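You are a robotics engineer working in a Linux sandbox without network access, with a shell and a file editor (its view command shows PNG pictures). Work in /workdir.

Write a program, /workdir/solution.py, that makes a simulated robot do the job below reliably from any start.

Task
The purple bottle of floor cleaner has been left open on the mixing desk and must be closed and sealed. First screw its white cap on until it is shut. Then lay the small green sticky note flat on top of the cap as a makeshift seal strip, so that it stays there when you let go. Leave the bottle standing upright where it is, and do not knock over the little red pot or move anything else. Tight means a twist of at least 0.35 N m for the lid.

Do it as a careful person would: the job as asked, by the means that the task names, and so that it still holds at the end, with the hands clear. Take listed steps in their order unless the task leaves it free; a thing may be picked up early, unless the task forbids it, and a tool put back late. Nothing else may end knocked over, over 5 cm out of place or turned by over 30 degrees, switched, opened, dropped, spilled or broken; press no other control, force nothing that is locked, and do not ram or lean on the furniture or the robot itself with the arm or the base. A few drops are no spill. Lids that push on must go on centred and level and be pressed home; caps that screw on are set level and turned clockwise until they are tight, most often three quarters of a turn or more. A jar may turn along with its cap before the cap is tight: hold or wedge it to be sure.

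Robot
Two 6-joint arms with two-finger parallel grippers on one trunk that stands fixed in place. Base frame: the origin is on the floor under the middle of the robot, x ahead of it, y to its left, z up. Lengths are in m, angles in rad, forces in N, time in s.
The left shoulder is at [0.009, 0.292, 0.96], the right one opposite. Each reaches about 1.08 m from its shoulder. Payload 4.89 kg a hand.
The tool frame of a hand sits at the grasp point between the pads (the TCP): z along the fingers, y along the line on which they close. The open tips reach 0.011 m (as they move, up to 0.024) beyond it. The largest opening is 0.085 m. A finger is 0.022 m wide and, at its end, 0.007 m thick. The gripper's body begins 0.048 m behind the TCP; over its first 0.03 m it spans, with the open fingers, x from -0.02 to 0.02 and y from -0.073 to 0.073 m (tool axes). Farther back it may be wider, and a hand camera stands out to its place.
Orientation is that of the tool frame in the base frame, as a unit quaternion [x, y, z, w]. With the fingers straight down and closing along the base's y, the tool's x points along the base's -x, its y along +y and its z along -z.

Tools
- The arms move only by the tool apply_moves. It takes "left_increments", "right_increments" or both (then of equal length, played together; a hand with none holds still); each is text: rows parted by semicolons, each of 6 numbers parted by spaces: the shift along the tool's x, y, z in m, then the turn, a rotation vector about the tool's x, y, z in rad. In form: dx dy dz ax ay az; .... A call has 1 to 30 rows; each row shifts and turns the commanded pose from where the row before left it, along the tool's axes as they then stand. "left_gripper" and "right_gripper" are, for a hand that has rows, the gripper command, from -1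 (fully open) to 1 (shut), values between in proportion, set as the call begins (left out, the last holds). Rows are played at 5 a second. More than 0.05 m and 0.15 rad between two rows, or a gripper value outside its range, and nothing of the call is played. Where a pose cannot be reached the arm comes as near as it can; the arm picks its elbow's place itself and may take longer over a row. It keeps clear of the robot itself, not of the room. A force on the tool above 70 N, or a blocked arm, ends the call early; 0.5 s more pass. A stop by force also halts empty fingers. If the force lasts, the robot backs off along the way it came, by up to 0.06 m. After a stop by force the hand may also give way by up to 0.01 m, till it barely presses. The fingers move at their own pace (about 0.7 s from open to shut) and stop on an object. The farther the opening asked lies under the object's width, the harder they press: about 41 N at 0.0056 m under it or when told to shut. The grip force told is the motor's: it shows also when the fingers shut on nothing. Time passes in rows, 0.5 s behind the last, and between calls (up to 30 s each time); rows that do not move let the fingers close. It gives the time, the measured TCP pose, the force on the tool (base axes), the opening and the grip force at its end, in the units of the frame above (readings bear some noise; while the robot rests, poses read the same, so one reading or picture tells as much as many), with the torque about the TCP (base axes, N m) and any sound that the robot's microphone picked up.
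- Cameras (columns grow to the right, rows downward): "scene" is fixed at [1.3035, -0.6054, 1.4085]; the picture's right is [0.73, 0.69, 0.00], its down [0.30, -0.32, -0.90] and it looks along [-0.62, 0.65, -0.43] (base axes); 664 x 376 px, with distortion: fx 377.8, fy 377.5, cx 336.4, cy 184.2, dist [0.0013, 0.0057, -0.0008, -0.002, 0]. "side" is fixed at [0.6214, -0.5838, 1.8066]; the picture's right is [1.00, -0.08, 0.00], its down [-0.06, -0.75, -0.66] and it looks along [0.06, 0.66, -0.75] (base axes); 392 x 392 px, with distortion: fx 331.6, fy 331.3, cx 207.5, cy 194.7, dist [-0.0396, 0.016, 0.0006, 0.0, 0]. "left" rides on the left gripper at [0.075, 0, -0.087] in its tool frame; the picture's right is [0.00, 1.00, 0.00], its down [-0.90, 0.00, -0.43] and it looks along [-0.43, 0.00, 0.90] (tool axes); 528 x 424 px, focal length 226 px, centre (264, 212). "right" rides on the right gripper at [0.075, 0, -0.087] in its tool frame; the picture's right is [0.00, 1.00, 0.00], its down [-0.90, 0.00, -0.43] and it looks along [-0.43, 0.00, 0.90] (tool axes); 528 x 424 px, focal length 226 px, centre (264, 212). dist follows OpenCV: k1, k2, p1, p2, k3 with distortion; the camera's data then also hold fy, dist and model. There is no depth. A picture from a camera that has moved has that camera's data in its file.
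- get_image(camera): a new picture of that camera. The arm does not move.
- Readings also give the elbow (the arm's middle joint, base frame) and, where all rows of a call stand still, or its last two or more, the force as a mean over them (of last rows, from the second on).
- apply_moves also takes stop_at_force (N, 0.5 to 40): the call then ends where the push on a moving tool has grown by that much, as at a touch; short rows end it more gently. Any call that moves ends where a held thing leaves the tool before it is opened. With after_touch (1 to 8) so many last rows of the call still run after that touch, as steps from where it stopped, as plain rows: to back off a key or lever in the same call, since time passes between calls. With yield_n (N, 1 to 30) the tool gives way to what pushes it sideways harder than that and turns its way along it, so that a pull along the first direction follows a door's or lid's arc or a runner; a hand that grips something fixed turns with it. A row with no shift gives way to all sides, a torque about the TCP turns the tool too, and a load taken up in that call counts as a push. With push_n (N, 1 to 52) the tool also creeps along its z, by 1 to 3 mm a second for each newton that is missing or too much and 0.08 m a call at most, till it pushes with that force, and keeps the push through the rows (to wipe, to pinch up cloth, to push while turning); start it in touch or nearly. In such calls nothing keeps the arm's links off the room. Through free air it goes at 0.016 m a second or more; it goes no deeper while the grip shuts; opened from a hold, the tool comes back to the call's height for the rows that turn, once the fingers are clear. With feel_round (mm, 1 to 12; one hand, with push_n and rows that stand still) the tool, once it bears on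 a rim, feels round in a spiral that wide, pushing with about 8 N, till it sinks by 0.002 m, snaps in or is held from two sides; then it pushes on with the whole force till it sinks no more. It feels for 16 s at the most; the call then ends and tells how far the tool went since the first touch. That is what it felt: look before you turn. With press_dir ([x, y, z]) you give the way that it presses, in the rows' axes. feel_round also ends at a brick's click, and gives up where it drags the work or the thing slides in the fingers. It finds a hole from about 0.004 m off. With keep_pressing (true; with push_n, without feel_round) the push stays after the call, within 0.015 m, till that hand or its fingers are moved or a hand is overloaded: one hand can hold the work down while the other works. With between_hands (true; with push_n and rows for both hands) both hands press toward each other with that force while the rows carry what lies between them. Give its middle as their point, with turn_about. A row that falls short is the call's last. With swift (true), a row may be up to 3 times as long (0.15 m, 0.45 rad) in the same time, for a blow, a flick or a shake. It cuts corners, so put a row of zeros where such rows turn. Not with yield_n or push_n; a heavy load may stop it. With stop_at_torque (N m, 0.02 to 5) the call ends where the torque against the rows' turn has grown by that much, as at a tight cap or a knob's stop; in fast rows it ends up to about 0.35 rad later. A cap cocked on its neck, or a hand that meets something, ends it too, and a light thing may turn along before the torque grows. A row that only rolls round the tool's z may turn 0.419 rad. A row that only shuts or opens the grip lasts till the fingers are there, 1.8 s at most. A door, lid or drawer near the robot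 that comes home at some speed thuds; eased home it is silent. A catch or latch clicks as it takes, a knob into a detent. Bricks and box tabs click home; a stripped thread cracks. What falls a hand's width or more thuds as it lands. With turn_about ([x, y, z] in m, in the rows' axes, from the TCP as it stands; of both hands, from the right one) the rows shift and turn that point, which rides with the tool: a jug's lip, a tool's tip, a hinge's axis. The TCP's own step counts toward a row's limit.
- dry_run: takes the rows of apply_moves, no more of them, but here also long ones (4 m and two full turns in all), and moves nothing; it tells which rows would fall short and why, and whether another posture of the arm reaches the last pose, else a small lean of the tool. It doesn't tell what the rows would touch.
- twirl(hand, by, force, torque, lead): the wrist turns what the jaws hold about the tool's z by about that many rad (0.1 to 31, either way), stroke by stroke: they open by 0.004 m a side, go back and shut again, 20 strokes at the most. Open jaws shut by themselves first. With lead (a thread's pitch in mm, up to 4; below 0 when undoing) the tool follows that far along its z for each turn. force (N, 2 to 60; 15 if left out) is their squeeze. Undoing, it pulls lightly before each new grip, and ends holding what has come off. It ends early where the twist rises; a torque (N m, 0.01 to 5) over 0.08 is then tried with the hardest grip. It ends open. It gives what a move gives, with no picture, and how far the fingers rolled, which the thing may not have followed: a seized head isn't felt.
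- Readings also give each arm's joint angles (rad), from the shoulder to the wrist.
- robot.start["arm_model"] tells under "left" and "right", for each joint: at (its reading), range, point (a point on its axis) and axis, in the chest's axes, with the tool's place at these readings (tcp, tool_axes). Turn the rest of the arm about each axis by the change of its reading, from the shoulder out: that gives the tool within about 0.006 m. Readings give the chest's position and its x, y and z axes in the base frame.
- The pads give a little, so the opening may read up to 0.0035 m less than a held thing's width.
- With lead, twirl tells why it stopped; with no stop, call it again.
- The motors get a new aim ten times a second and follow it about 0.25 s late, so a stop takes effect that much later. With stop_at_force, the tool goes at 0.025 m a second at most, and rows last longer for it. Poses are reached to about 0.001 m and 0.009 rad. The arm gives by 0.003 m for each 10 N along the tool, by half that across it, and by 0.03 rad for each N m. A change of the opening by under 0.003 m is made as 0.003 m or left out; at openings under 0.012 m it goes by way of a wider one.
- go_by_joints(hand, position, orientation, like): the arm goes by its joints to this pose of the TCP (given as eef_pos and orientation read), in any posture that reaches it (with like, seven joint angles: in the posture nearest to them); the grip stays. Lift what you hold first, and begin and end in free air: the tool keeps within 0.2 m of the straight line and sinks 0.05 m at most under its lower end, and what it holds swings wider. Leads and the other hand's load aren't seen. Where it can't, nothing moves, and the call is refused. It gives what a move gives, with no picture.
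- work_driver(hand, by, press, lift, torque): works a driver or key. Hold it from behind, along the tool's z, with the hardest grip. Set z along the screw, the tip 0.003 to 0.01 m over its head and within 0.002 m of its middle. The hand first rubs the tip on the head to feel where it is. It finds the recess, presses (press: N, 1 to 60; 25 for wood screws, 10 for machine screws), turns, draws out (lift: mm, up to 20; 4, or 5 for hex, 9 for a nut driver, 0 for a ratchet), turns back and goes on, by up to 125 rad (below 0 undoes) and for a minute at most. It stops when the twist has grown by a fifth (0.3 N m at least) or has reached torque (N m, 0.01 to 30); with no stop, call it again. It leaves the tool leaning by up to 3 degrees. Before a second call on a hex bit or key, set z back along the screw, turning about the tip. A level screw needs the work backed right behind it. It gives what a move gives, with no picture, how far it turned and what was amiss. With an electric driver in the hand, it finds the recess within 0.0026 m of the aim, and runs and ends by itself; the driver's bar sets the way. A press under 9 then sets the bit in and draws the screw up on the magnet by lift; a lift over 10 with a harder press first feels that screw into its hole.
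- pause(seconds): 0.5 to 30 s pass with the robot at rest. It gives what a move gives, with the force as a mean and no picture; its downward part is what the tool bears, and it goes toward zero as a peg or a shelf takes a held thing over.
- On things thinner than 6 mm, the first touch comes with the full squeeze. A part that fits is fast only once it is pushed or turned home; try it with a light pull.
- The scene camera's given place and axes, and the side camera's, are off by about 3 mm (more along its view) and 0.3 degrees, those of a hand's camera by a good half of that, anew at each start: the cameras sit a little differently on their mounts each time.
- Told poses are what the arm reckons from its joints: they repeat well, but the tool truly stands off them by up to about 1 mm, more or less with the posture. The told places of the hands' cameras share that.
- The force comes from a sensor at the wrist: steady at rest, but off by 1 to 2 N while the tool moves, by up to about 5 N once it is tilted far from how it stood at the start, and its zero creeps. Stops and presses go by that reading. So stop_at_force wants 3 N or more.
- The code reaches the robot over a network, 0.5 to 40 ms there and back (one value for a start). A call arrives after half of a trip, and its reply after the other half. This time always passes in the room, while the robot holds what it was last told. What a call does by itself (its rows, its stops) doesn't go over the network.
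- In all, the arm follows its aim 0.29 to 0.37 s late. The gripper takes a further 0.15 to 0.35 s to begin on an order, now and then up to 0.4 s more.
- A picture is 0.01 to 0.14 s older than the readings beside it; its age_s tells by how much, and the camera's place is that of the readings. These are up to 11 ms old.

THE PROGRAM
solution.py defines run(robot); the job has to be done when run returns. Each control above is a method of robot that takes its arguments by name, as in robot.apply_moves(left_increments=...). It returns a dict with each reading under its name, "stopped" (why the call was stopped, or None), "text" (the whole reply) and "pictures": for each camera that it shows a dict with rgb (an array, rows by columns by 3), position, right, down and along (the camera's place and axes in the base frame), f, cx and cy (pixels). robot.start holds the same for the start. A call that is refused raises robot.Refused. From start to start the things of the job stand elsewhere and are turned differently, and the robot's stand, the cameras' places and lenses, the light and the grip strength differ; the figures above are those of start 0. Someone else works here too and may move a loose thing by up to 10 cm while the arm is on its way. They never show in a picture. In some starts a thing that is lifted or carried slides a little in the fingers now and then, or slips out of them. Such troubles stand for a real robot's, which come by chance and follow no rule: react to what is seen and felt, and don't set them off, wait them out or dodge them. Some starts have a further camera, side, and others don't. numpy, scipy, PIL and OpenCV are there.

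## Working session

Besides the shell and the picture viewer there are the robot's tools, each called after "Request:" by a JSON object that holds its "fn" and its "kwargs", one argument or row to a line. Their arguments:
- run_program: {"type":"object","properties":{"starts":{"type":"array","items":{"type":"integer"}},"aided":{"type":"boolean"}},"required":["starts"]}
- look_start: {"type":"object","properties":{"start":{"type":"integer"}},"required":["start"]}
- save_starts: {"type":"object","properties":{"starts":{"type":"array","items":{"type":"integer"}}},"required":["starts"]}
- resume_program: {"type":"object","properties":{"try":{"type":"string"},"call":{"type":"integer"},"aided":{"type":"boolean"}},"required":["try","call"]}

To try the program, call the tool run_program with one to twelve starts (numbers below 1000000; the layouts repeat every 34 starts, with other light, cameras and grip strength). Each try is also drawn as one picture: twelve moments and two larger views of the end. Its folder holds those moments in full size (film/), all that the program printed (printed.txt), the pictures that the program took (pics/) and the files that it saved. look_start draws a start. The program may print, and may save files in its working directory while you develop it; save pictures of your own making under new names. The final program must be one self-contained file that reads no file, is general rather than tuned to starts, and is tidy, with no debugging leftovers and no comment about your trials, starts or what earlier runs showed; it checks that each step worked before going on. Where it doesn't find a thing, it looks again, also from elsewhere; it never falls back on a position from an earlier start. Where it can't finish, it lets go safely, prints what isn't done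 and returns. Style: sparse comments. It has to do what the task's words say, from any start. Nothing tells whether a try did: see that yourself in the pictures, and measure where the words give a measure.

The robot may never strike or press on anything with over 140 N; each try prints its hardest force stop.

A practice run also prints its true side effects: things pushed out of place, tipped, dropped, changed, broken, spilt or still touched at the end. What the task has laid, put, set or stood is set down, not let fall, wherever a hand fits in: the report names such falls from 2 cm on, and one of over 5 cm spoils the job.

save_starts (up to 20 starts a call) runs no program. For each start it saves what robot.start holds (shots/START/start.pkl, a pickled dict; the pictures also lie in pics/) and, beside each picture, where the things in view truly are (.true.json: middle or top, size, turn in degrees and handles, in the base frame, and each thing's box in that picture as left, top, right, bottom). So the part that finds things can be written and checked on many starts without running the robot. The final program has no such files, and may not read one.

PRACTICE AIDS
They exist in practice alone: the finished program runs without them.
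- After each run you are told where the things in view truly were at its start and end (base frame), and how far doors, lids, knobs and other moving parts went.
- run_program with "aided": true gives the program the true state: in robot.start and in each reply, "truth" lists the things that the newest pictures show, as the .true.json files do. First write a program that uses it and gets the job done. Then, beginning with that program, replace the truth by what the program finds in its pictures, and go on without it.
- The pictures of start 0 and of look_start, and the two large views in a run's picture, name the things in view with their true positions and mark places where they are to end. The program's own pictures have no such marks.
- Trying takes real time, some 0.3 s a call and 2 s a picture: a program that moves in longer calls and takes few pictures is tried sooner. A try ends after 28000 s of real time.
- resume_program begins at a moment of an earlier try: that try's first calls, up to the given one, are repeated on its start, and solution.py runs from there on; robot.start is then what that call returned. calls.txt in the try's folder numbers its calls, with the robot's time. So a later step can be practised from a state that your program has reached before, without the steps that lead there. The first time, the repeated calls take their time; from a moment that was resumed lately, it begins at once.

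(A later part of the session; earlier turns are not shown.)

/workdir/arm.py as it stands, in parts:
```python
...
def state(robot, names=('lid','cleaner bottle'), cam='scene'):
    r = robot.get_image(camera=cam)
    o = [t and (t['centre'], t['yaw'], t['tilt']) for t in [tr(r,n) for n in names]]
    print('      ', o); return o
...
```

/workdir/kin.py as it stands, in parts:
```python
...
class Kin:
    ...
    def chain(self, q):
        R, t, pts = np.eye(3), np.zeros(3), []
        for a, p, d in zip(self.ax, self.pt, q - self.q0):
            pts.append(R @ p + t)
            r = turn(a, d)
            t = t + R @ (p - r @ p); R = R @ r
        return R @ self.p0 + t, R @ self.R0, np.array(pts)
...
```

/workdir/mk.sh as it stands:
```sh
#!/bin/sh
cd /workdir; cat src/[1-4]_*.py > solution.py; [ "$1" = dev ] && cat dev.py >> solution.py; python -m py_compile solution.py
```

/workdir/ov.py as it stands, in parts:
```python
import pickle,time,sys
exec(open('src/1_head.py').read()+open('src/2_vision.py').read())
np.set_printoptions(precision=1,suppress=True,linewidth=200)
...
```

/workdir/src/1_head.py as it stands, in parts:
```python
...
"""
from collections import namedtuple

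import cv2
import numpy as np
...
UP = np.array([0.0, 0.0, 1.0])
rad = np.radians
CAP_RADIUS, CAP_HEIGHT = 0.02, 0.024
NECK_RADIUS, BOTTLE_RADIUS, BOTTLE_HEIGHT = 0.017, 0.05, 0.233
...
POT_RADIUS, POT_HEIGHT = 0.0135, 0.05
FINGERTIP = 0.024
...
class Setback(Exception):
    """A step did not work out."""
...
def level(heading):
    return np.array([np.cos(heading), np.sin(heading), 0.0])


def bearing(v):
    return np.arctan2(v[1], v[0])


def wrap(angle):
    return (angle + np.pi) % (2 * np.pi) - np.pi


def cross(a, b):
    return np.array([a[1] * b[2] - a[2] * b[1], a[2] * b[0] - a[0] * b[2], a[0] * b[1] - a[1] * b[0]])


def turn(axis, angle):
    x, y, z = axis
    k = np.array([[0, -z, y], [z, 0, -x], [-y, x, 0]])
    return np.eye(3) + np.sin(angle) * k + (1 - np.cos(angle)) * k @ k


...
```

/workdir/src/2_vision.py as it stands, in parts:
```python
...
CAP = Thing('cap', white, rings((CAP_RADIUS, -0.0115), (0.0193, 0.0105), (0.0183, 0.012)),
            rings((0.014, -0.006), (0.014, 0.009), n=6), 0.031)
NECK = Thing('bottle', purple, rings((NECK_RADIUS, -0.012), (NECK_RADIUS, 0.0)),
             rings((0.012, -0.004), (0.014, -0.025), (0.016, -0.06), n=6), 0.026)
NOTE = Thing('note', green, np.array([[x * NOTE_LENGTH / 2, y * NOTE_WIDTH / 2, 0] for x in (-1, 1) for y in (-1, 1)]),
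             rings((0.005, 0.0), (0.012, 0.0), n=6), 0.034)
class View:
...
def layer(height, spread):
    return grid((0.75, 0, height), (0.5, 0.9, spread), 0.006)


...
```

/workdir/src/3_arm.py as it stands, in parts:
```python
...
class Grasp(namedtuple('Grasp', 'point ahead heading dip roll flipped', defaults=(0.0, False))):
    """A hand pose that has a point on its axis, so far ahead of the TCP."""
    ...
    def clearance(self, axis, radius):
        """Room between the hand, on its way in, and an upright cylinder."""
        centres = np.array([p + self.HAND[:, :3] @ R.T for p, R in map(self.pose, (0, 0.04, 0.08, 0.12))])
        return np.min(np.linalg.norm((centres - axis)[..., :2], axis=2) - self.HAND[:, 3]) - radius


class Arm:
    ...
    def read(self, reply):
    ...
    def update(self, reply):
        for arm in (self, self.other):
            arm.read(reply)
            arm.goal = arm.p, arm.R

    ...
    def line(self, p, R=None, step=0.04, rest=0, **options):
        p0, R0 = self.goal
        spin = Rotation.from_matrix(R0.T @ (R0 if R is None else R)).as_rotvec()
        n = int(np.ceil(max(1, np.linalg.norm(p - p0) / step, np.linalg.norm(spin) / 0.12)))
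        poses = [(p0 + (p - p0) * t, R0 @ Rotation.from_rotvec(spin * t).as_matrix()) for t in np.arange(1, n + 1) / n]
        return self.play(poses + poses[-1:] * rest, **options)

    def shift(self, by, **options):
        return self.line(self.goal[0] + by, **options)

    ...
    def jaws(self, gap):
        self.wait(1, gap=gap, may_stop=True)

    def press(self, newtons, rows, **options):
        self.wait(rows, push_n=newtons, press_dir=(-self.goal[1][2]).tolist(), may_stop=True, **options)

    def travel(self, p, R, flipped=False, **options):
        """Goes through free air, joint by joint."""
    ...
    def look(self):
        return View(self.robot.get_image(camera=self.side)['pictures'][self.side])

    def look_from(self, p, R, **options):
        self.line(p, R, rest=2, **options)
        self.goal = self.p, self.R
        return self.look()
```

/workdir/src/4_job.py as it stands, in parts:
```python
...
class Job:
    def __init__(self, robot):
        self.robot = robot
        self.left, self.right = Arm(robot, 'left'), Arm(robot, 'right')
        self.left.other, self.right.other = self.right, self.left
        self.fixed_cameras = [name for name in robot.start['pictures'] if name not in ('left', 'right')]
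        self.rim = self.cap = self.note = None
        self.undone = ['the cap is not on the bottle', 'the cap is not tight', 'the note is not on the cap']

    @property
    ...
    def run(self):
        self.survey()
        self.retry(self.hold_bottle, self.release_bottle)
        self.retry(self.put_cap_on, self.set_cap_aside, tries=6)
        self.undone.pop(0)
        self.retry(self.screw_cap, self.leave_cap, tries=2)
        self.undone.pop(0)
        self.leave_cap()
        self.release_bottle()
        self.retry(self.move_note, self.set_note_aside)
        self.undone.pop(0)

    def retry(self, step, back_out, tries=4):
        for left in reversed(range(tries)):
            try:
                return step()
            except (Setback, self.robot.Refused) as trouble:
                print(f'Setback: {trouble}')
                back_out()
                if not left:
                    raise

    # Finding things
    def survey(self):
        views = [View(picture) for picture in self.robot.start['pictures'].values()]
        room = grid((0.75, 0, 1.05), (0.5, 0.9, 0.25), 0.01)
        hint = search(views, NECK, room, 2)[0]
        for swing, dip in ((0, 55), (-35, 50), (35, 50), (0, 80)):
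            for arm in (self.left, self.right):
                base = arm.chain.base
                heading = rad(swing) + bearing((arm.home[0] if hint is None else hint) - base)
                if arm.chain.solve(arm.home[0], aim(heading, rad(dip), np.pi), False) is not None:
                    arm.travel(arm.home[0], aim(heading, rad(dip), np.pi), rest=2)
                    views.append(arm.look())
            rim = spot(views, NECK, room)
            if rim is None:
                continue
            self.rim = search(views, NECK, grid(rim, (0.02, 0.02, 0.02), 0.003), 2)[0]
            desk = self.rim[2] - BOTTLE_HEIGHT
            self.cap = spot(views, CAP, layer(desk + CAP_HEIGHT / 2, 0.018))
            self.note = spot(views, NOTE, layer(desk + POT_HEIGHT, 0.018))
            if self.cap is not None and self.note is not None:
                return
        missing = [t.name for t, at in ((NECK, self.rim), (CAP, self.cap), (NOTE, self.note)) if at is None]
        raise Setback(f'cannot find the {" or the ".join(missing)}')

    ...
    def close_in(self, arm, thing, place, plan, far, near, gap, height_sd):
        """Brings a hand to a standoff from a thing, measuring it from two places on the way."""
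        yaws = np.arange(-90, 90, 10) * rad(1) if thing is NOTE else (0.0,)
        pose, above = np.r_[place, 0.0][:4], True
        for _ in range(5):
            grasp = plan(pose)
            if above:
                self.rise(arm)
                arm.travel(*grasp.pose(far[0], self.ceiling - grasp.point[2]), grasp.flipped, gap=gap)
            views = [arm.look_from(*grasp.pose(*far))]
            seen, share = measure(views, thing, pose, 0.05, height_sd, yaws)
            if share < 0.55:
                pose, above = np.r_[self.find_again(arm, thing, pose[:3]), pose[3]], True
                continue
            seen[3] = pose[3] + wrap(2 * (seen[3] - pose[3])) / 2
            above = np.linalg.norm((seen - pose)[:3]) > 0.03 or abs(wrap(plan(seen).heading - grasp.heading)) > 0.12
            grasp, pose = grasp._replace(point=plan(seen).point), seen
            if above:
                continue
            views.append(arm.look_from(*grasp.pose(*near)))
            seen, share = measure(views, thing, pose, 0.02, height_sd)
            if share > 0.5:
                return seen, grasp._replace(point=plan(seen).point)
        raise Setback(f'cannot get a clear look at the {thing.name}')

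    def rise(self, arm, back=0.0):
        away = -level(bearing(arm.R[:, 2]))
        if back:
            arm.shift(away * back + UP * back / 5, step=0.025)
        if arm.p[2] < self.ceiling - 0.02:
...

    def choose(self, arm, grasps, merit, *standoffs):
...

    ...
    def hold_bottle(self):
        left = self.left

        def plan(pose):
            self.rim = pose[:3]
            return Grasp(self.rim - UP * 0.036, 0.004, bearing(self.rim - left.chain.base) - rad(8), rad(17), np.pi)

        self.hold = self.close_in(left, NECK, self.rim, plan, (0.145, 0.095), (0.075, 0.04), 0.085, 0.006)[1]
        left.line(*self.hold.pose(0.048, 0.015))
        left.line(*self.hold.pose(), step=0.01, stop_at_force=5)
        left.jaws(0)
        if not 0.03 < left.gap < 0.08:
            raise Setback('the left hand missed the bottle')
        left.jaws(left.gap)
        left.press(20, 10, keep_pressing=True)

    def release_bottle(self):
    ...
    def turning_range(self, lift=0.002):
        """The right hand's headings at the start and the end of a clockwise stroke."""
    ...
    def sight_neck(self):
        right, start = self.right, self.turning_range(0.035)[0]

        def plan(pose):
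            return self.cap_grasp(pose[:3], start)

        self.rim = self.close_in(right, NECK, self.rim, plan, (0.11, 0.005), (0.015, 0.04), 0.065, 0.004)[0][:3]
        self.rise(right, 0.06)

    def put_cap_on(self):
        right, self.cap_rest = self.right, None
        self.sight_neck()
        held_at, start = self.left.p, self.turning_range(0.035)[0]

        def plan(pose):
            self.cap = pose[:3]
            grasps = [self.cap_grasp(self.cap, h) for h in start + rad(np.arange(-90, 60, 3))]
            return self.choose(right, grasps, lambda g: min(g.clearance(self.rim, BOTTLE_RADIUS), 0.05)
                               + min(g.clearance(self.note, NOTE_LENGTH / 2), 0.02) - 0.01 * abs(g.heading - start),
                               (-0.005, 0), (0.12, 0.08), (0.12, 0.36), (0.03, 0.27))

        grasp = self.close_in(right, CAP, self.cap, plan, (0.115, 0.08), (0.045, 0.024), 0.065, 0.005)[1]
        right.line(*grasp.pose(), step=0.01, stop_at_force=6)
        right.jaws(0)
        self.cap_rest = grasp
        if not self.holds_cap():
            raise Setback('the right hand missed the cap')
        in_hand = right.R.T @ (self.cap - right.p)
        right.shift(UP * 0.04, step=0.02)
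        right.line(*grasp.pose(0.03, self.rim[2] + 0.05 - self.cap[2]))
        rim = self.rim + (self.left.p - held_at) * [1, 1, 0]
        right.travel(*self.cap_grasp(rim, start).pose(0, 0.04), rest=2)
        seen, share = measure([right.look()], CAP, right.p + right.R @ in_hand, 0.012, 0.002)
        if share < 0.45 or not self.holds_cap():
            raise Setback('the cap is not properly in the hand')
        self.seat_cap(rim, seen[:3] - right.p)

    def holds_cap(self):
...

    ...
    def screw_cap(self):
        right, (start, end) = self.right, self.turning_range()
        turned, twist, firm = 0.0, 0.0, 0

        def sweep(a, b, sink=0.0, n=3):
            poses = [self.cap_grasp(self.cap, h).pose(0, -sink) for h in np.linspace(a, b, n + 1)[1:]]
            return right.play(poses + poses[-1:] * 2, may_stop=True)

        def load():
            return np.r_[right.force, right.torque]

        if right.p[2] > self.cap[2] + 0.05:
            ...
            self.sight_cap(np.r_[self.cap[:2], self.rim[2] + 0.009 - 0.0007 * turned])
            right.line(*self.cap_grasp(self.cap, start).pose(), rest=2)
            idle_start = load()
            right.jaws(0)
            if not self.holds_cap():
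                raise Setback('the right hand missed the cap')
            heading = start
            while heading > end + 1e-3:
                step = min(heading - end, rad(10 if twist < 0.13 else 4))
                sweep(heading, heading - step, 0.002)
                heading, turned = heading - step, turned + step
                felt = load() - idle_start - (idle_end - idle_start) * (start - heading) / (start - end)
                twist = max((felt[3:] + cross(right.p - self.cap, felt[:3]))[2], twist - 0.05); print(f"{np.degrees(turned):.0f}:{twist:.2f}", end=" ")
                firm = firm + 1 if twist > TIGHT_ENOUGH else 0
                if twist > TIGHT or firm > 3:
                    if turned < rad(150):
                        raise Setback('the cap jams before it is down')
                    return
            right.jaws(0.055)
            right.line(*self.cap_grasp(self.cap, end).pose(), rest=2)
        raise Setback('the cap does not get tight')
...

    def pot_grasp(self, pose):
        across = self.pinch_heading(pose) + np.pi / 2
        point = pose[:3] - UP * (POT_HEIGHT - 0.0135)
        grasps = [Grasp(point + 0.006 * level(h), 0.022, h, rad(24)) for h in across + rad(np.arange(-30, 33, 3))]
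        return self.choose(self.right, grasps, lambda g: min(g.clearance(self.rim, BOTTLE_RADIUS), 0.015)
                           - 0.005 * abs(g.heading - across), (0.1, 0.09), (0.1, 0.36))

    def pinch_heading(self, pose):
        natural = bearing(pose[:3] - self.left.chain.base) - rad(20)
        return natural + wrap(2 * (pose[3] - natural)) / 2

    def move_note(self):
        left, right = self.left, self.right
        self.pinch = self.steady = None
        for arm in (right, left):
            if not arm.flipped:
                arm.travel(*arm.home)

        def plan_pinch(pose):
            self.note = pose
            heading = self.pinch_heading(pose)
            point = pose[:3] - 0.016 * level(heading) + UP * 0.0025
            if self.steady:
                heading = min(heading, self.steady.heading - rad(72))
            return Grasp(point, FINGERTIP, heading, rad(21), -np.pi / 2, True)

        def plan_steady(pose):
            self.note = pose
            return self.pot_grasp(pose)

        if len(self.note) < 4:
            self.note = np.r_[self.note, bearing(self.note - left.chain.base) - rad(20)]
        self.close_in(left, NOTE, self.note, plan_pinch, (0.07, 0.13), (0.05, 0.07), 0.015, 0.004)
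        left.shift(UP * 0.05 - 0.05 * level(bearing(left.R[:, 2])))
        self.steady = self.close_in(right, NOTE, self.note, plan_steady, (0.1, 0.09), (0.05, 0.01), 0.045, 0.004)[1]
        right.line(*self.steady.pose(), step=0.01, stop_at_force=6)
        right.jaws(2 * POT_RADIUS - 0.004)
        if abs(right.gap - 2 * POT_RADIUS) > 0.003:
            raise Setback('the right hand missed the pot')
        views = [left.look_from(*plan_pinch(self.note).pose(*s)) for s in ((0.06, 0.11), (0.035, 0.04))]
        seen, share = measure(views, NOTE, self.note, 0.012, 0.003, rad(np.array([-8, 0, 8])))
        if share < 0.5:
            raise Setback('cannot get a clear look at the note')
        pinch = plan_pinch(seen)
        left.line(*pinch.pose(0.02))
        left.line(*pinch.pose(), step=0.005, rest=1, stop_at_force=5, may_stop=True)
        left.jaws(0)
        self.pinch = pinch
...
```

```bash
cd /workdir; python - <<'E'
p='src/4_job.py'; s=open(p).read()
def rep(a,b):
    global s
    assert s.count(a)==1,a
    s=s.replace(a,b)
rep('''        self.rim = self.cap = self.note = None
''','''        self.rim = self.cap = self.note = None
        self.hold = self.cap_rest = self.steady = self.pinch = None
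''')
rep('''        self.retry(self.move_note, self.set_note_aside)
        self.undone.pop(0)
''','''        self.retry(self.move_note, self.leave_note)
        self.undone.pop(0)
''')
rep('''                back_out()
                if not left:
                    raise
''','''                self.attempt(back_out)
                if not left:
                    raise

    def attempt(self, step):
        with suppress(Setback, self.robot.Refused):
            step()

    def give_up(self):
        if self.hold:
            for step in (self.put_note_back, self.leave_cap, self.release_bottle):
                self.attempt(step)
''')
a=s.index("            rim = spot(views, NECK, room)\n"); b=s.index("        missing = ")
s=s[:a]+'''            self.rim = spot(views, NECK, room)
            if self.rim is not None:
                self.note = spot(views, NOTE, layer(self.rim[2] - BOTTLE_HEIGHT + POT_HEIGHT + 0.015, 0.036))
            if self.rim is None or self.note is None:
                continue
            desk = self.note[2] - POT_HEIGHT
            self.rim = spot(views, NECK, layer(desk + BOTTLE_HEIGHT, 0))
            self.cap = spot(views, CAP, layer(desk + CAP_HEIGHT / 2, 0.012))
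            if self.rim is not None and self.cap is not None:
                return
'''+s[b:]
rep("seen, share = measure(views, thing, pose, 0.02, height_sd)","seen, share = measure(views, thing, pose, 0.025, height_sd)")
rep("(0.145, 0.095), (0.075, 0.04), 0.085, 0.006)","(0.145, 0.17), (0.075, 0.04), 0.085, 0.005)")
rep('''        left.press(20, 10, keep_pressing=True)
''','''        left.press(8, 8, keep_pressing=True)

    def clamp_bottle(self):
        """A hard grip slowly turns the oval bottle, so it is kept for the last stroke."""
        self.left.jaws(0)
        self.left.press(20, 8, keep_pressing=True)
''')
rep("(0.11, 0.005), (0.015, 0.04), 0.065, 0.004)","(0.11, 0.005), (0.045, 0.03), 0.065, 0.004)")
rep("        self.rise(right, 0.06)\n\n    def put_cap_on","        self.rise(right, 0.03)\n\n    def put_cap_on")
rep("if share < 0.45 or not self.holds_cap():","if share < 0.35 or not self.holds_cap():")
rep("        turned, twist, firm = 0.0, 0.0, 0\n","        turned, twist, firm, clamped = 0.0, 0.0, 0, False\n")
rep('''                step = min(heading - end''','''                if not clamped and (twist > 0.13 or turned > rad(215)):
                    self.clamp_bottle()
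                    clamped = True
                step = min(heading - end''')
rep('''; print(f"{np.degrees(turned):.0f}:{twist:.2f}", end=" ")''','''; _note(f"{np.degrees(turned):.0f}:{twist:.2f}", end=" ")''')
a=s.index("    def pot_grasp(")
s=s[:a]+'''    def pinch_heading(self, pose):
        natural = bearing(pose[:3] - self.left.chain.base) - rad(20)
        return natural + wrap(2 * (pose[3] - natural)) / 2

    def plan_pinch(self, pose):
        self.note, heading = pose, self.pinch_heading(pose)
        point = pose[:3] - 0.016 * level(heading) + UP * 0.0025
        if self.steady:
            heading = min(heading, self.steady.heading - rad(72))
        return Grasp(point, FINGERTIP, heading, rad(21), -np.pi / 2, True)

    def plan_steady(self, pose):
        self.note, across = pose, self.pinch_heading(pose) + np.pi / 2
        point = pose[:3] - UP * (POT_HEIGHT - 0.0135)
        grasps = [Grasp(point + 0.006 * level(h), 0.022, h, rad(24)) for h in across + rad(np.arange(-30, 33, 3))]
        return self.choose(self.right, grasps, lambda g: min(g.clearance(self.rim, BOTTLE_RADIUS), 0.015)
                           - 0.005 * abs(g.heading - across), (0.1, 0.09), (0.1, 0.36))

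    def move_note(self):
        if not self.pinch:
            self.take_note()
        self.lay_note()

    def take_note(self):
        left, self.steady = self.left, None
        for arm in (self.right, left):
            if not arm.flipped:
                arm.travel(*arm.home)
        if len(self.note) < 4:
            self.note = np.r_[self.note, bearing(self.note - left.chain.base) - rad(20)]
        self.close_in(left, NOTE, self.note, self.plan_pinch, (0.07, 0.13), (0.05, 0.07), 0.015, 0.004)
        if self.plan_steady(self.note).clearance(self.rim, BOTTLE_RADIUS) > 0:
            self.peel_note()
        else:
            self.flick_note()

    def pinch_note(self, plan):
        left = self.left
        views = [left.look_from(*plan(self.note).pose(*standoff)) for standoff in ((0.06, 0.11), (0.035, 0.04))]
        seen, share = measure(views, NOTE, self.note, 0.012, 0.003, rad(np.array([-8, 0, 8])))
        if share < 0.5:
            raise Setback('cannot get a clear look at the note')
        pinch = plan(seen)
        left.line(*pinch.pose(0.02))
        left.line(*pinch.pose(), step=0.005, rest=1, stop_at_force=5, may_stop=True)
        left.jaws(0)
        self.pinch = pinch
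        return level(pinch.heading)

    def peel_note(self):
        """The note sticks to the light pot, so the right hand holds the pot down."""
        left, right = self.left, self.right
        left.shift(UP * 0.05 - 0.05 * level(bearing(left.R[:, 2])))
        self.steady = self.close_in(right, NOTE, self.note, self.plan_steady, (0.1, 0.09), (0.05, 0.01), 0.045, 0.004)[1]
        right.line(*self.steady.pose(), step=0.01, stop_at_force=6)
        right.jaws(2 * POT_RADIUS - 0.004)
        if abs(right.gap - 2 * POT_RADIUS) > 0.003:
            raise Setback('the right hand missed the pot')
        ahead = self.pinch_note(self.plan_pinch)
        left.shift(UP * 0.02, step=0.004)
        left.shift(UP * 0.02 - 0.02 * ahead, step=0.02)
        right.jaws(0.045)
        self.rise(right, 0.08)

    def flick_note(self):
        """With no room for the right hand, a short tug leaves the pot behind."""
        def plan(pose):
            self.note, heading = pose, self.pinch_heading(pose) + rad(35)
            return Grasp(pose[:3] - 0.0175 * level(heading), FINGERTIP, heading, rad(20), -np.pi / 2, True)

        ahead = self.pinch_note(plan)
        self.left.shift(UP * 0.004 - 0.012 * ahead, step=0.007, rest=2)
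        for _ in range(3):
            self.left.shift(UP * 0.008, rest=2)

    def lay_note(self):
        left, right, pinch = self.left, self.right, self.pinch
        overhang = turn(UP, -pinch.heading) @ (self.note[:3] - pinch.point) * [1, 1, 0]
        self.cap = np.r_[self.cap[:2], self.rim[2] + 0.006]
        start = self.turning_range(0.035)[0]

        def plan_pin(pose):
            self.cap = pose[:3]
            grasps = [Grasp(self.cap + UP * (CAP_HEIGHT / 2 + 0.01) + 0.005 * level(h), FINGERTIP, h, rad(30))
                      for h in start + rad(np.arange(-60, 30, 2))]
            return self.choose(right, grasps, lambda g: -abs(g.heading - self.hold.heading - rad(85)),
                               (-0.005, 0.025), (0.09, 0.03), (0.09, 0.12))

        pin = self.close_in(right, CAP, self.cap, plan_pin, (0.09, 0.02), (0.045, 0.045), 0.06, 0.003)[1]
        top = self.cap + UP * CAP_HEIGHT / 2
        grasps = [Grasp(top + UP * 0.009 - turn(UP, h) @ overhang, FINGERTIP, h, rad(dip), -np.pi / 2, True)
                  for h in pin.heading - rad(np.arange(70, 100, 2)) for dip in (0, 4, 8, 12)]
        lay = self.choose(left, grasps, lambda g: g.dip - 0.2 * abs(g.heading - pin.heading + rad(85)),
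                          (-0.006, 0.02), (0.08, 0.04))
        left.shift(UP * max(top[2] + 0.06 - left.p[2], 0) - 0.03 * level(bearing(left.R[:, 2])))
        left.travel(*lay.pose(0.03, 0.035), True)
        left.line(*lay.pose(0, 0.012), rest=2)
        carried = np.r_[top + UP * (0.021 - overhang[0] * np.tan(lay.dip)), self.note[3] - pinch.heading + lay.heading]
        seen, share = measure([right.look()], NOTE, carried, 0.02, 0.002, rad(np.arange(-30, 31, 10)))
        if share < 0.4:
            self.pinch = None
            raise Setback('the note is not in the hand')
        off_centre = np.clip((top - seen[:3]) * [1, 1, 0], -0.008, 0.008)
        left.line(*lay._replace(point=lay.point + off_centre).pose(), step=0.004, stop_at_force=4, may_stop=True)
        self.pin_note(pin._replace(point=pin.point + 0.003 * level(lay.heading)))
        view = right.look_from(*pin.pose(0.04, 0.04), gap=0.06)
        seen, share = measure([view], NOTE, np.r_[top, seen[3]], 0.03, 0.002, rad(np.arange(-40, 41, 10)))
        if share < 0.4 or np.linalg.norm((seen[:3] - top)[:2]) > 0.015:
            raise Setback('the note is not seen on the cap')
        self.pinch = None
        self.rise(right, 0.05)

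    def pin_note(self, pin):
        """The glue clings to the lower finger, so the right fingertip keeps the note down as the left hand leaves."""
        left, right = self.left, self.right
        right.line(*pin.pose(0, 0.02), gap=0, rest=3)
        right.shift(-UP * 0.03, step=0.003, stop_at_force=4, may_stop=True)
        right.press(7, 4, keep_pressing=True)
        left.shift(UP * 0.005, gap=0.012, step=0.002, rest=2)
        left.shift(-0.03 * level(bearing(left.R[:, 2])), step=0.006)
        self.rise(left, 0.06)
        right.shift(UP * 0.02, step=0.007)

    def leave_note(self):
        self.left.jaws(0 if self.pinch else 0.015)
        self.right.jaws(max(self.right.gap, 0.045))
        for arm in (self.left, self.right):
            self.rise(arm, 0.07 * (arm.p[2] < self.ceiling - 0.03))

    def put_note_back(self):
        left = self.left
        if self.pinch:
            left.travel(*self.pinch.pose(0.03, self.ceiling - self.pinch.point[2]), True)
            left.line(*self.pinch.pose(0, 0.02))
            left.line(*self.pinch.pose(), step=0.004, stop_at_force=4, may_stop=True)
            left.jaws(0.015)
            self.rise(left, 0.05)


def run(robot):
    job = Job(robot)
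    try:
        job.run()
    except (Setback, robot.Refused) as trouble:
        job.give_up()
        print(f'Not done: {"; ".join(job.undone)} ({trouble}).')
    else:
        print('The cap is tight and the note lies on it.')
'''
open(p,'w').write(s)
p='src/1_head.py'; s=open(p).read()
rep("from collections import namedtuple\n","from collections import namedtuple\nfrom contextlib import suppress\n")
open(p,'w').write(s)
E
cat > dev.py <<'E'


# ---- development hooks
import pickle, time
np.set_printoptions(precision=1, suppress=True, linewidth=200)
_LOG, _TRUTH, _OUT, _STATE, _N = [], {}, open('dev.txt', 'w'), [], [0, 0.0]
_NAMES = {'cap': ('lid', 0), 'bottle': ('cleaner bottle', 0.109), 'note': ('sticky note', 0)}
def _note(*a, **k):
    import builtins; builtins.print(*a, **k, file=_OUT, flush=True)
def print(*a):
    import builtins; builtins.print(*a); _note('!!', _N[0], *a)
class _Proxy:
    def __init__(s, robot):
        s._r = robot; s.start = robot.start; s.Refused = robot.Refused; s._keep(robot.start)
    def _keep(s, r):
        for t in r.get('truth') or []: _TRUTH[t['name']] = t
        _N[1] = r.get('time_s', _N[1]); return r
    def __getattr__(s, k):
        f = getattr(s._r, k)
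        def g(**kw):
            _N[0] += 1; r = s._keep(f(**kw))
            if r.get('stopped'): _note('      stop', _N[0], r['stopped'][:90])
            if r.get('heard'): _note('      heard', _N[0], r['heard'])
            return r
        return g
def _true(thing):
    n, dz = _NAMES[thing.name]; t = _TRUTH.get(n)
    return t and (np.array(t['centre']) + UP * dz, t['yaw'], t['tilt'])
_vi = View.__init__
def _vinit(s, p): _vi(s, p); s.pic = p
View.__init__ = _vinit
_measure, _spot = measure, spot
def measure(views, thing, guess, *a):
    pose, share = _measure(views, thing, guess, *a); t = _true(thing)
    u = level(bearing(views[-1].axes[2])); M = np.array([u, cross(UP, u), UP]); b = _TRUTH.get('cleaner bottle')
    _note(f'   {len(_LOG)} c{_N[0]} {thing.name}{len(views)} q{share:.2f}', (f'err {M @ (pose[:3] - t[0]) * 1000} tilt {t[2]}' + (f' yaw {np.degrees(wrap(2 * (pose[3] - rad(t[1])))) / 2:.0f}' if thing.name == 'note' else f' y{t[1]:.0f} b{b and b["yaw"]}')) if t else (pose[:3] * 1000).round(1))
    _LOG.append(('measure', [v.pic for v in views], thing.name, np.array(guess), a, t, pose, share)); return pose, share
def spot(views, thing, places):
    p = _spot(views, thing, places); t = _true(thing)
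    _note(f'   {len(_LOG)} c{_N[0]} spot {thing.name}{len(views)}', None if p is None else (p - t[0]) * 1000 if t else p * 1000)
    _LOG.append(('spot', [v.pic for v in views], thing.name, places.mean(0), None, t, p)); return p
def _wrap(name):
    f = getattr(Job, name)
    def g(j, *a):
        _note(f'> {name} c{_N[0]} t{_N[1]:.0f}', 'Lgap %.1f Rgap %.1f' % (j.left.gap * 1000, j.right.gap * 1000), 'FL', j.left.force, 'FR', j.right.force)
        _STATE.append((name, _N[0], {k: (tuple(v) if isinstance(v, Grasp) else v) for k, v in vars(j).items() if k not in ('robot', 'left', 'right')}))
        return f(j, *a)
    setattr(Job, name, g)
for _k in ('hold_bottle put_cap_on seat_cap screw_cap clamp_bottle leave_cap release_bottle take_note peel_note flick_note lay_note pin_note').split(): _wrap(_k)
def _resume(robot, folder, step):
    st = pickle.load(open(f'/workdir/runs/{folder}/state.pkl', 'rb')); now = robot.pause(seconds=0.5)
    robot.start = st['start']; j = Job(robot); j.left.update(now)
    for k, v in [e for e in st['steps'] if e[:2] == step][0][2].items(): setattr(j, k, Grasp(*v) if isinstance(v, tuple) else v)
    return j
_run = run
def run(robot):
    try: _run(_Proxy(robot))
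    finally:
        pickle.dump(_LOG, open('log.pkl', 'wb')); pickle.dump({'start': dict(robot.start), 'steps': _STATE}, open('state.pkl', 'wb'))
E
./mk.sh dev
```

```text
(no output)
```

Request:
{"fn": "run_program", "kwargs": {
  "starts": [4,0,6,27],
  "aided": true
}}

```text
start 4: the program ran to its end; ended at 290 s after 189 calls; force stops 0; side effects: none; picture: runs/026_start4/film.png
truly, at the start (base frame, m): cleaner bottle middle [0.805, 0.083, 0.968], turned -6.0 degrees; sticky note middle [0.7, 0.148, 0.894], turned -45.0 degrees; lid middle [0.926, -0.106, 0.853], turned -45.0 degrees
truly, at the end (base frame, m): cleaner bottle middle [0.803, 0.083, 0.968], turned -11.0 degrees; sticky note middle [0.798, 0.084, 1.096], turned -33.0 degrees; lid middle [0.803, 0.083, 1.084], turned 50.0 degrees; reverb fader middle [0.798, 0.353, 0.956], slid to 0.025 (shut 0.0, open 0.085); master fader middle [0.828, 0.344, 0.965], slid to 0.042 (shut 0.0, open 0.085); earplug pot middle [0.699, 0.15, 0.869], turned -45.0 degrees; controller rewind button middle [0.85, 0.31, 0.956], slid to -0.0 (shut 0.0, open 0.003); backing fader middle [0.785, 0.379, 0.961], slid to 0.0352 (shut 0.0, open 0.085); controller stop button middle [0.87, 0.29, 0.956], slid to -0.0 (shut 0.0, open 0.003); vocal fader middle [0.77, 0.402, 0.965], slid to 0.042 (shut 0.0, open 0.085); controller play button middle [0.89, 0.271, 0.956], slid to -0.0 (shut 0.0, open 0.003); pad fader middle [0.748, 0.419, 0.962], slid to 0.0378 (shut 0.0, open 0.085); controller record button middle [0.91, 0.251, 0.956], slid to -0.0 (shut 0.0, open 0.003); jog wheel middle [0.919, 0.304, 0.986], turned to 0.0 degrees (shut 0.0, open 270.0); keys fader middle [0.725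, 0.435, 0.959], slid to 0.0318 (shut 0.0, open 0.085); master mute button middle [0.878, 0.394, 1.003], slid to -0.0 (shut 0.0, open 0.003)
truly, parts that move: reverb fader slides from 0 (shut) to 85 (open) mm: 25.5 at the start, 25 to 25.5 on the way, 25 at the end; master fader slides from 0 (shut) to 85 (open) mm: 42.5 at the start, 42 to 42.5 on the way, 42 at the end; controller rewind button slides from 0 (shut) to 3 (open) mm: -0 at the start, -0 to -0 on the way, -0 at the end; controller stop button slides from 0 (shut) to 3 (open) mm: -0 at the start, -0 to -0 on the way, -0 at the end; backing fader slides from 0 (shut) to 85 (open) mm: 35.7 at the start, 35.2 to 35.7 on the way, 35.2 at the end; controller play button slides from 0 (shut) to 3 (open) mm: -0 at the start, -0 to -0 on the way, -0 at the end; vocal fader slides from 0 (shut) to 85 (open) mm: 42.5 at the start, 42 to 42.5 on the way, 42 at the end; controller record button slides from 0 (shut) to 3 (open) mm: -0 at the start, -0 to -0 on the way, -0 at the end
The cap is tight and the note lies on it.

start 0: the program ran to its end; ended at 491 s after 325 calls; force stops 0; side effects: none; picture: runs/026_start0/film.png
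truly, at the start (base frame, m): cleaner bottle middle [0.987, 0.063, 0.968], turned 92.0 degrees; sticky note middle [0.806, 0.113, 0.894], turned -45.0 degrees; lid middle [1.032, -0.141, 0.853], turned -45.0 degrees
truly, at the end (base frame, m): cleaner bottle middle [0.989, 0.061, 0.968], turned 110.0 degrees; sticky note middle [0.818, 0.103, 0.894], turned -46.0 degrees; lid middle [0.989, 0.061, 1.084], turned 61.0 degrees; controller stop button middle [0.976, 0.255, 0.956], slid to -0.0 (shut 0.0, open 0.003); controller play button middle [0.996, 0.236, 0.956], slid to -0.0 (shut 0.0, open 0.003); controller rewind button middle [0.956, 0.275, 0.956], slid to -0.0 (shut 0.0, open 0.003); jog wheel middle [1.025, 0.269, 0.986], turned to 0.0 degrees (shut 0.0, open 270.0); controller record button middle [1.016, 0.216, 0.956], slid to -0.0 (shut 0.0, open 0.003); master fader middle [0.934, 0.309, 0.964], slid to 0.0418 (shut 0.0, open 0.085); reverb fader middle [0.904, 0.318, 0.956], slid to 0.0248 (shut 0.0, open 0.085); controller loop button middle [1.034, 0.318, 1.007], slid to -0.0 (shut 0.0, open 0.003); controller click button middle [1.054, 0.299, 1.007], slid to -0.0 (shut 0.0, open 0.003); controller bounce button middle [1.074, 0.279, 1.007], slid to -0.0 (shut 0.0, open 0.003); master mute button middle [0.984, 0.359, 1.003], slid to -0.0 (shut 0.0, open 0.003); backing fader middle [0.891, 0.344, 0.961], slid to 0.035 (shut 0.0, open 0.085); controller save button middle [1.053, 0.337, 1.023], slid to -0.0 (shut 0.0, open 0.003)
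truly, parts that move: controller stop button slides from 0 (shut) to 3 (open) mm: -0 at the start, -0 to -0 on the way, -0 at the end; controller rewind button slides from 0 (shut) to 3 (open) mm: -0 at the start, -0 to -0 on the way, -0 at the end; controller play button slides from 0 (shut) to 3 (open) mm: -0 at the start, -0 to -0 on the way, -0 at the end; master fader slides from 0 (shut) to 85 (open) mm: 42.5 at the start, 41.8 to 42.5 on the way, 41.8 at the end; jog wheel turns from 0 (shut) to 270 (open) degrees: 0 at the start, 0 to 0 on the way, 0 at the end; controller record button slides from 0 (shut) to 3 (open) mm: -0 at the start, -0 to -0 on the way, -0 at the end; reverb fader slides from 0 (shut) to 85 (open) mm: 25.5 at the start, 24.8 to 25.5 on the way, 24.8 at the end; backing fader slides from 0 (shut) to 85 (open) mm: 35.7 at the start, 35 to 35.7 on the way, 35 at the end
Setback: the right hand stopped: stopped in row 6 (left hand): the held thing left the tool; the commanded pose is now the measured one
Setback: the note is not in the hand
Setback: the left hand stopped: stopped in row 6 (left hand): the held thing left the tool; the commanded pose is now the measured one
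Setback: the note is not in the hand
Setback: the note is not in the hand
Not done: the note is not on the cap (the note is not in the hand).

start 6: the program ran to its end; ended at 390 s after 201 calls; force stops 0; side effects: none; picture: runs/026_start6/film.png
truly, at the start (base frame, m): cleaner bottle middle [0.689, 0.031, 0.968], turned 127.0 degrees; sticky note middle [0.735, 0.113, 0.894], turned -45.0 degrees; lid middle [0.962, -0.141, 0.853], turned -45.0 degrees
truly, at the end (base frame, m): cleaner bottle middle [0.69, 0.032, 0.968], turned 130.0 degrees; sticky note middle [0.735, 0.114, 0.894], turned -45.0 degrees; lid middle [0.953, -0.149, 0.853], turned 103.0 degrees; earplug pot middle [0.735, 0.114, 0.869], turned -45.0 degrees; desk mat middle [0.633, 0.261, 0.842], turned -45.0 degrees; reverb fader middle [0.833, 0.318, 0.956], slid to 0.0246 (shut 0.0, open 0.085); computer keyboard middle [0.572, 0.294, 0.851], turned -45.0 degrees; backing fader middle [0.82, 0.343, 0.961], slid to 0.0348 (shut 0.0, open 0.085); vocal fader middle [0.805, 0.367, 0.964], slid to 0.0416 (shut 0.0, open 0.085); pad fader middle [0.783, 0.384, 0.962], slid to 0.0373 (shut 0.0, open 0.085); master fader middle [0.863, 0.309, 0.964], slid to 0.0416 (shut 0.0, open 0.085); keys fader middle [0.759, 0.4, 0.959], slid to 0.0314 (shut 0.0, open 0.085); guitar fader middle [0.741, 0.42, 0.96], slid to 0.0331 (shut 0.0, open 0.085); bass fader middle [0.727, 0.445, 0.964], slid to 0.0416 (shut 0.0, open 0.085); controller play button middle [0.925, 0.236, 0.956], slid to -0.0 (shut 0.0, open 0.003); room fader middle [0.703, 0.46, 0.961], slid to 0.0348 (shut 0.0, open 0.085)
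truly, parts that move: reverb fader slides from 0 (shut) to 85 (open) mm: 25.5 at the start, 24.6 to 25.5 on the way, 24.6 at the end; backing fader slides from 0 (shut) to 85 (open) mm: 35.7 at the start, 34.8 to 35.7 on the way, 34.8 at the end; pad fader slides from 0 (shut) to 85 (open) mm: 38.2 at the start, 37.3 to 38.2 on the way, 37.3 at the end; vocal fader slides from 0 (shut) to 85 (open) mm: 42.5 at the start, 41.6 to 42.5 on the way, 41.6 at the end; keys fader slides from 0 (shut) to 85 (open) mm: 32.3 at the start, 31.4 to 32.3 on the way, 31.4 at the end; guitar fader slides from 0 (shut) to 85 (open) mm: 34 at the start, 33.1 to 34 on the way, 33.1 at the end; master fader slides from 0 (shut) to 85 (open) mm: 42.5 at the start, 41.6 to 42.5 on the way, 41.6 at the end; controller rewind button slides from 0 (shut) to 3 (open) mm: -0 at the start, -0 to -0 on the way, -0 at the end
Setback: the right hand stopped: stopped in row 5 (right hand): the held thing left the tool; the commanded pose is now the measured one
Setback: the right hand stopped: stopped in row 6 (right hand): the held thing left the tool; the commanded pose is now the measured one
Setback: the right hand stopped: stopped in row 6 (left hand): the held thing left the tool; the commanded pose is now the measured one
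Setback: the cap does not go onto the neck
Setback: the cap does not go onto the neck
Setback: the cap does not go onto the neck
Not done: the cap is not on the bottle; the cap is not tight; the note is not on the cap (the cap does not go onto the neck).

start 27: the program ran to its end; ended at 319 s after 233 calls; force stops 0; side effects: none; picture: runs/026_start27/film.png
truly, at the start (base frame, m): cleaner bottle middle [0.472, -0.484, 0.968], turned -168.0 degrees; sticky note middle [0.55, -0.39, 0.894], turned -90.0 degrees; lid middle [0.53, -0.73, 0.853], turned -90.0 degrees; computer keyboard middle [0.562, -0.147, 0.851], turned -90.0 degrees; computer mouse middle [0.57, 0.12, 0.861], turned -90.0 degrees
truly, at the end (base frame, m): cleaner bottle middle [0.474, -0.482, 0.968], turned -166.0 degrees; sticky note middle [0.55, -0.39, 0.894], turned -90.0 degrees; lid middle [0.474, -0.482, 1.084], turned -22.0 degrees; computer keyboard middle [0.562, -0.147, 0.851], turned -90.0 degrees; computer mouse middle [0.57, 0.12, 0.861], turned -90.0 degrees
truly, parts that move: reverb fader slides from 0 (shut) to 85 (open) mm: 25.5 at the start, 24.9 to 25.5 on the way, 24.9 at the end; backing fader slides from 0 (shut) to 85 (open) mm: 35.7 at the start, 35.1 to 35.7 on the way, 35.1 at the end; master fader slides from 0 (shut) to 85 (open) mm: 42.5 at the start, 41.9 to 42.5 on the way, 41.9 at the end; controller rewind button slides from 0 (shut) to 3 (open) mm: -0 at the start, -0 to -0 on the way, -0 at the end; vocal fader slides from 0 (shut) to 85 (open) mm: 42.5 at the start, 41.9 to 42.5 on the way, 41.9 at the end; pad fader slides from 0 (shut) to 85 (open) mm: 38.2 at the start, 37.6 to 38.2 on the way, 37.6 at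 the end; controller stop button slides from 0 (shut) to 3 (open) mm: -0 at the start, -0 to -0 on the way, -0 at the end; keys fader slides from 0 (shut) to 85 (open) mm: 32.3 at the start, 32.3 to 32.3 on the way, 32.3 at the end
Setback: the right hand stopped: stopped in row 5 (right hand): the held thing left the tool; the commanded pose is now the measured one
Setback: the right hand stopped: stopped in row 9 (left hand): the held thing left the tool; the commanded pose is now the measured one
Setback: the left hand cannot reach its place
Setback: the left hand cannot reach its place
Setback: the left hand cannot reach its place
Setback: the left hand cannot reach its place
Not done: the note is not on the cap (the left hand cannot reach its place).
```

```bash
cd /workdir; cat runs/026_start0/dev.txt | cut -c1-190
```

```text
   0 c6 spot bottle6 [ -7.   7. -22.]
   1 c6 spot note6 [ 6.7 -1.  -2.3]
   2 c6 spot bottle6 [-0.  -0.  -2.3]
   3 c6 spot cap6 [-0.   3.   0.7]
> hold_bottle c6 t7 Lgap 85.3 Rgap 85.3 FL [ 0.1 -0.6 -1.3] FR [-0.2  1.4 -0.2]
   4 c10 bottle1 q0.88 err [ 5.9  0.6 -2. ] tilt 0 y92 b92.0
   5 c12 bottle2 q0.65 err [-2.1  0.   0.7] tilt 0 y92 b92.0
> put_cap_on c17 t29 Lgap 65.9 Rgap 85.3 FL [-0.4 -2.6  5.2] FR [-1.   0.8 -0.6]
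   6 c21 bottle1 q0.83 err [2.2 0.  0.6] tilt 0 y100 b100.0
   7 c23 bottle2 q0.76 err [-1.3  0.8  2.7] tilt 0 y100 b100.0
   8 c29 cap1 q1.00 err [-1.2  1.   3. ] tilt 0 y-45 b100.0
   9 c31 cap2 q1.00 err [-0.9  0.9  2.7] tilt 0 y-45 b100.0
      stop 32 stopped in row 6 (left hand): the held thing left the tool; the commanded pose is now the 
!! 32 Setback: the right hand stopped: stopped in row 6 (left hand): the held thing left the tool; the commanded pose is now the measured one
> leave_cap c32 t56 Lgap 70.4 Rgap 65.2 FL [-2.8 -0.6  7.3] FR [0.  1.2 1.5]
> put_cap_on c35 t62 Lgap 70.0 Rgap 60.3 FL [-1.9 -0.9  7.3] FR [-0.8  1.5  0.9]
   10 c39 bottle1 q0.83 err [0.2 1.3 1.9] tilt 0 y102 b102.0
   11 c41 bottle2 q0.77 err [-0.5  1.3  2.5] tilt 0 y102 b102.0
   12 c47 cap1 q1.00 err [-2.3  1.1  4.2] tilt 0 y-45 b103.0
   13 c49 cap2 q1.00 err [-1.5  1.   3.2] tilt 0 y-45 b103.0
   14 c56 cap1 q0.69 err [0.3 1.5 1.8] tilt 1 y-45 b103.0
> seat_cap c56 t92 Lgap 69.2 Rgap 38.8 FL [-2.  -1.2  7.4] FR [-0.2  1.5  1. ]
      stop 58 stopped in row 7 (right hand): the force on the tool changed by as much as was asked; the 
      stop 59 stopped in row 3 (right hand): it sank and bears again, or is held from two sides; the com
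   15 c61 cap1 q0.98 err [-0.1  0.9  2.1] tilt 0 y-45 b103.0
> screw_cap c61 t101 Lgap 68.7 Rgap 54.7 FL [-1.2 -1.1  8.3] FR [0.3 1.3 1.5]
   16 c66 cap1 q0.99 err [-0.6  1.7  2. ] tilt 0 y-44 b103.0
10:0.01 20:0.00 24:0.04    17 c76 cap1 q0.99 err [-0.3  1.6  1.6] tilt 0 y-68 b104.0
34:0.08 44:0.03 48:0.11    18 c86 cap1 q1.00 err [-0.3  1.2  1.5] tilt 0 y-91 b104.0
58:0.06 68:0.09 72:0.06    19 c96 cap1 q1.00 err [-0.5  1.1  1.1] tilt 0 y-115 b104.0
82:0.02 92:-0.02 96:0.03    20 c106 cap1 q1.00 err [-0.5  1.1  2. ] tilt 0 y-139 b105.0
106:0.03 116:0.02 120:-0.03    21 c116 cap1 q1.00 err [-0.7  1.2  1.7] tilt 0 y-162 b105.0
130:0.09 140:0.10 144:0.05    22 c126 cap1 q0.98 err [-0.4  1.2  1.5] tilt 0 y174 b106.0
154:-0.00 164:0.00 168:-0.01    23 c136 cap1 q0.99 err [-0.5  1.2  0.9] tilt 0 y151 b106.0
178:-0.03 188:0.02 192:-0.03    24 c146 cap1 q0.98 err [-0.2  1.1  2. ] tilt 0 y127 b106.0
202:0.07 212:0.04 216:-0.01    25 c156 cap1 q1.00 err [-0.1  1.3  1.4] tilt 0 y104 b107.0
> clamp_bottle c158 t243 Lgap 66.8 Rgap 39.2 FL [-2.3  0.3  8.3] FR [ 2.8 -0.9  1.9]
226:0.04 236:-0.01 240:0.13    26 c168 cap1 q1.00 err [-0.3  1.2  1.1] tilt 0 y81 b109.0
250:0.24 254:0.39 258:0.40 262:0.62 > leave_cap c174 t268 Lgap 65.7 Rgap 39.2 FL [-0.8  0.9 20.4] FR [ 2.6 -1.5  4.8]
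> release_bottle c177 t273 Lgap 65.7 Rgap 60.1 FL [ 1.2 -0.2 20.3] FR [-0.9  2.   0.3]
> take_note c181 t279 Lgap 85.3 Rgap 60.1 FL [ 0.5 -1.6 -3.4] FR [-1.4  2.6  0.2]
   27 c189 note1 q1.00 err [-1.5  0.4  1.5] tilt 0 yaw -0
   28 c191 note2 q1.00 err [-3.7  0.1  3.3] tilt 0 yaw -0
> peel_note c191 t301 Lgap 15.3 Rgap 60.1 FL [ 0.4 -1.5 -3.6] FR [-0.   0.4  0.3]
   29 c196 note1 q1.00 err [-3.1  1.6  4.7] tilt 0 yaw -0
   30 c198 note2 q0.99 err [-2.1  1.4  3. ] tilt 0 yaw -0
   31 c204 note2 q1.00 err [-3.5 -0.7  3. ] tilt 0 yaw 0
> lay_note c212 t333 Lgap 0.0 Rgap 44.8 FL [ 0.1 -1.5 -3.7] FR [-0.5  1.6  0.3]
   32 c216 cap1 q1.00 err [-2.2  1.9  2.9] tilt 0 y61 b110.0
   33 c218 cap2 q1.00 err [-1.   1.8  2.1] tilt 0 y61 b110.0
   34 c223 note1 q0.17 err [  66.9 -203.7  221.7] tilt 0 yaw 38
!! 223 Setback: the note is not in the hand
> take_note c229 t354 Lgap 14.8 Rgap 60.8 FL [-0.1 -1.8 -3.8] FR [-0.2  1.9  0.2]
   35 c235 note1 q1.00 err [-4.6 -0.3  4.4] tilt 0 yaw 0
   36 c237 note2 q1.00 err [-3.9 -0.4  3.4] tilt 0 yaw 0
> peel_note c237 t366 Lgap 14.8 Rgap 60.8 FL [ 0.3 -1.3 -3.6] FR [0.  0.  0.3]
   37 c242 note1 q1.00 err [-4.   1.5  5.3] tilt 0 yaw 0
   38 c244 note2 q0.99 err [-3.3  1.5  4. ] tilt 0 yaw -0
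   39 c250 note2 q1.00 err [-2.5 -1.   2.8] tilt 0 yaw 0
      stop 254 stopped in row 6 (left hand): the held thing left the tool; the commanded pose is now the 
!! 254 Setback: the left hand stopped: stopped in row 6 (left hand): the held thing left the tool; the commanded pose is now the measured one
> lay_note c260 t403 Lgap 0.0 Rgap 44.8 FL [ 0.  -1.2 -3.7] FR [-0.3  1.3  0.7]
   40 c264 cap1 q1.00 err [-1.7  1.7  2.9] tilt 0 y61 b110.0
   41 c266 cap2 q1.00 err [-1.2  1.6  2.7] tilt 0 y61 b110.0
   42 c271 note1 q0.16 err [  68.5 -195.1  222.3] tilt 0 yaw 37
!! 271 Setback: the note is not in the hand
> take_note c277 t422 Lgap 14.8 Rgap 60.8 FL [ 0.1 -1.6 -3.8] FR [-0.7  1.1  0.1]
   43 c283 note1 q1.00 err [-4.9 -0.8  4.3] tilt 0 yaw -1
   44 c285 note2 q0.93 err [-4.3 -0.7  3.4] tilt 0 yaw -1
> peel_note c285 t435 Lgap 14.8 Rgap 60.8 FL [ 0.6 -1.4 -3.3] FR [-0.   0.4  0.6]
   45 c290 note1 q1.00 err [-4.5  2.   5.4] tilt 0 yaw -1
   46 c292 note2 q1.00 err [-3.4  1.9  3.8] tilt 0 yaw -1
   47 c298 note2 q0.90 err [-3.  -0.7  3.1] tilt 1 yaw 0
> lay_note c306 t469 Lgap 0.0 Rgap 44.8 FL [ 0.2 -1.4 -2.9] FR [-0.4  2.   0.6]
   48 c310 cap1 q1.00 err [-1.7  1.7  2.7] tilt 0 y61 b110.0
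   49 c312 cap2 q1.00 err [-0.9  1.8  2.2] tilt 0 y61 b110.0
   50 c317 note1 q0.16 err [  69.8 -187.5  221.8] tilt 0 yaw 38
!! 317 Setback: the note is not in the hand
> leave_cap c323 t489 Lgap 14.8 Rgap 59.6 FL [-0.3 -1.8 -3. ] FR [-0.1  1.7  0.7]
> release_bottle c325 t491 Lgap 14.8 Rgap 59.6 FL [ 0.1 -1.2 -3.2] FR [-0.4  1.6  0.6]
!! 325 Not done: the note is not on the cap (the note is not in the hand).
```

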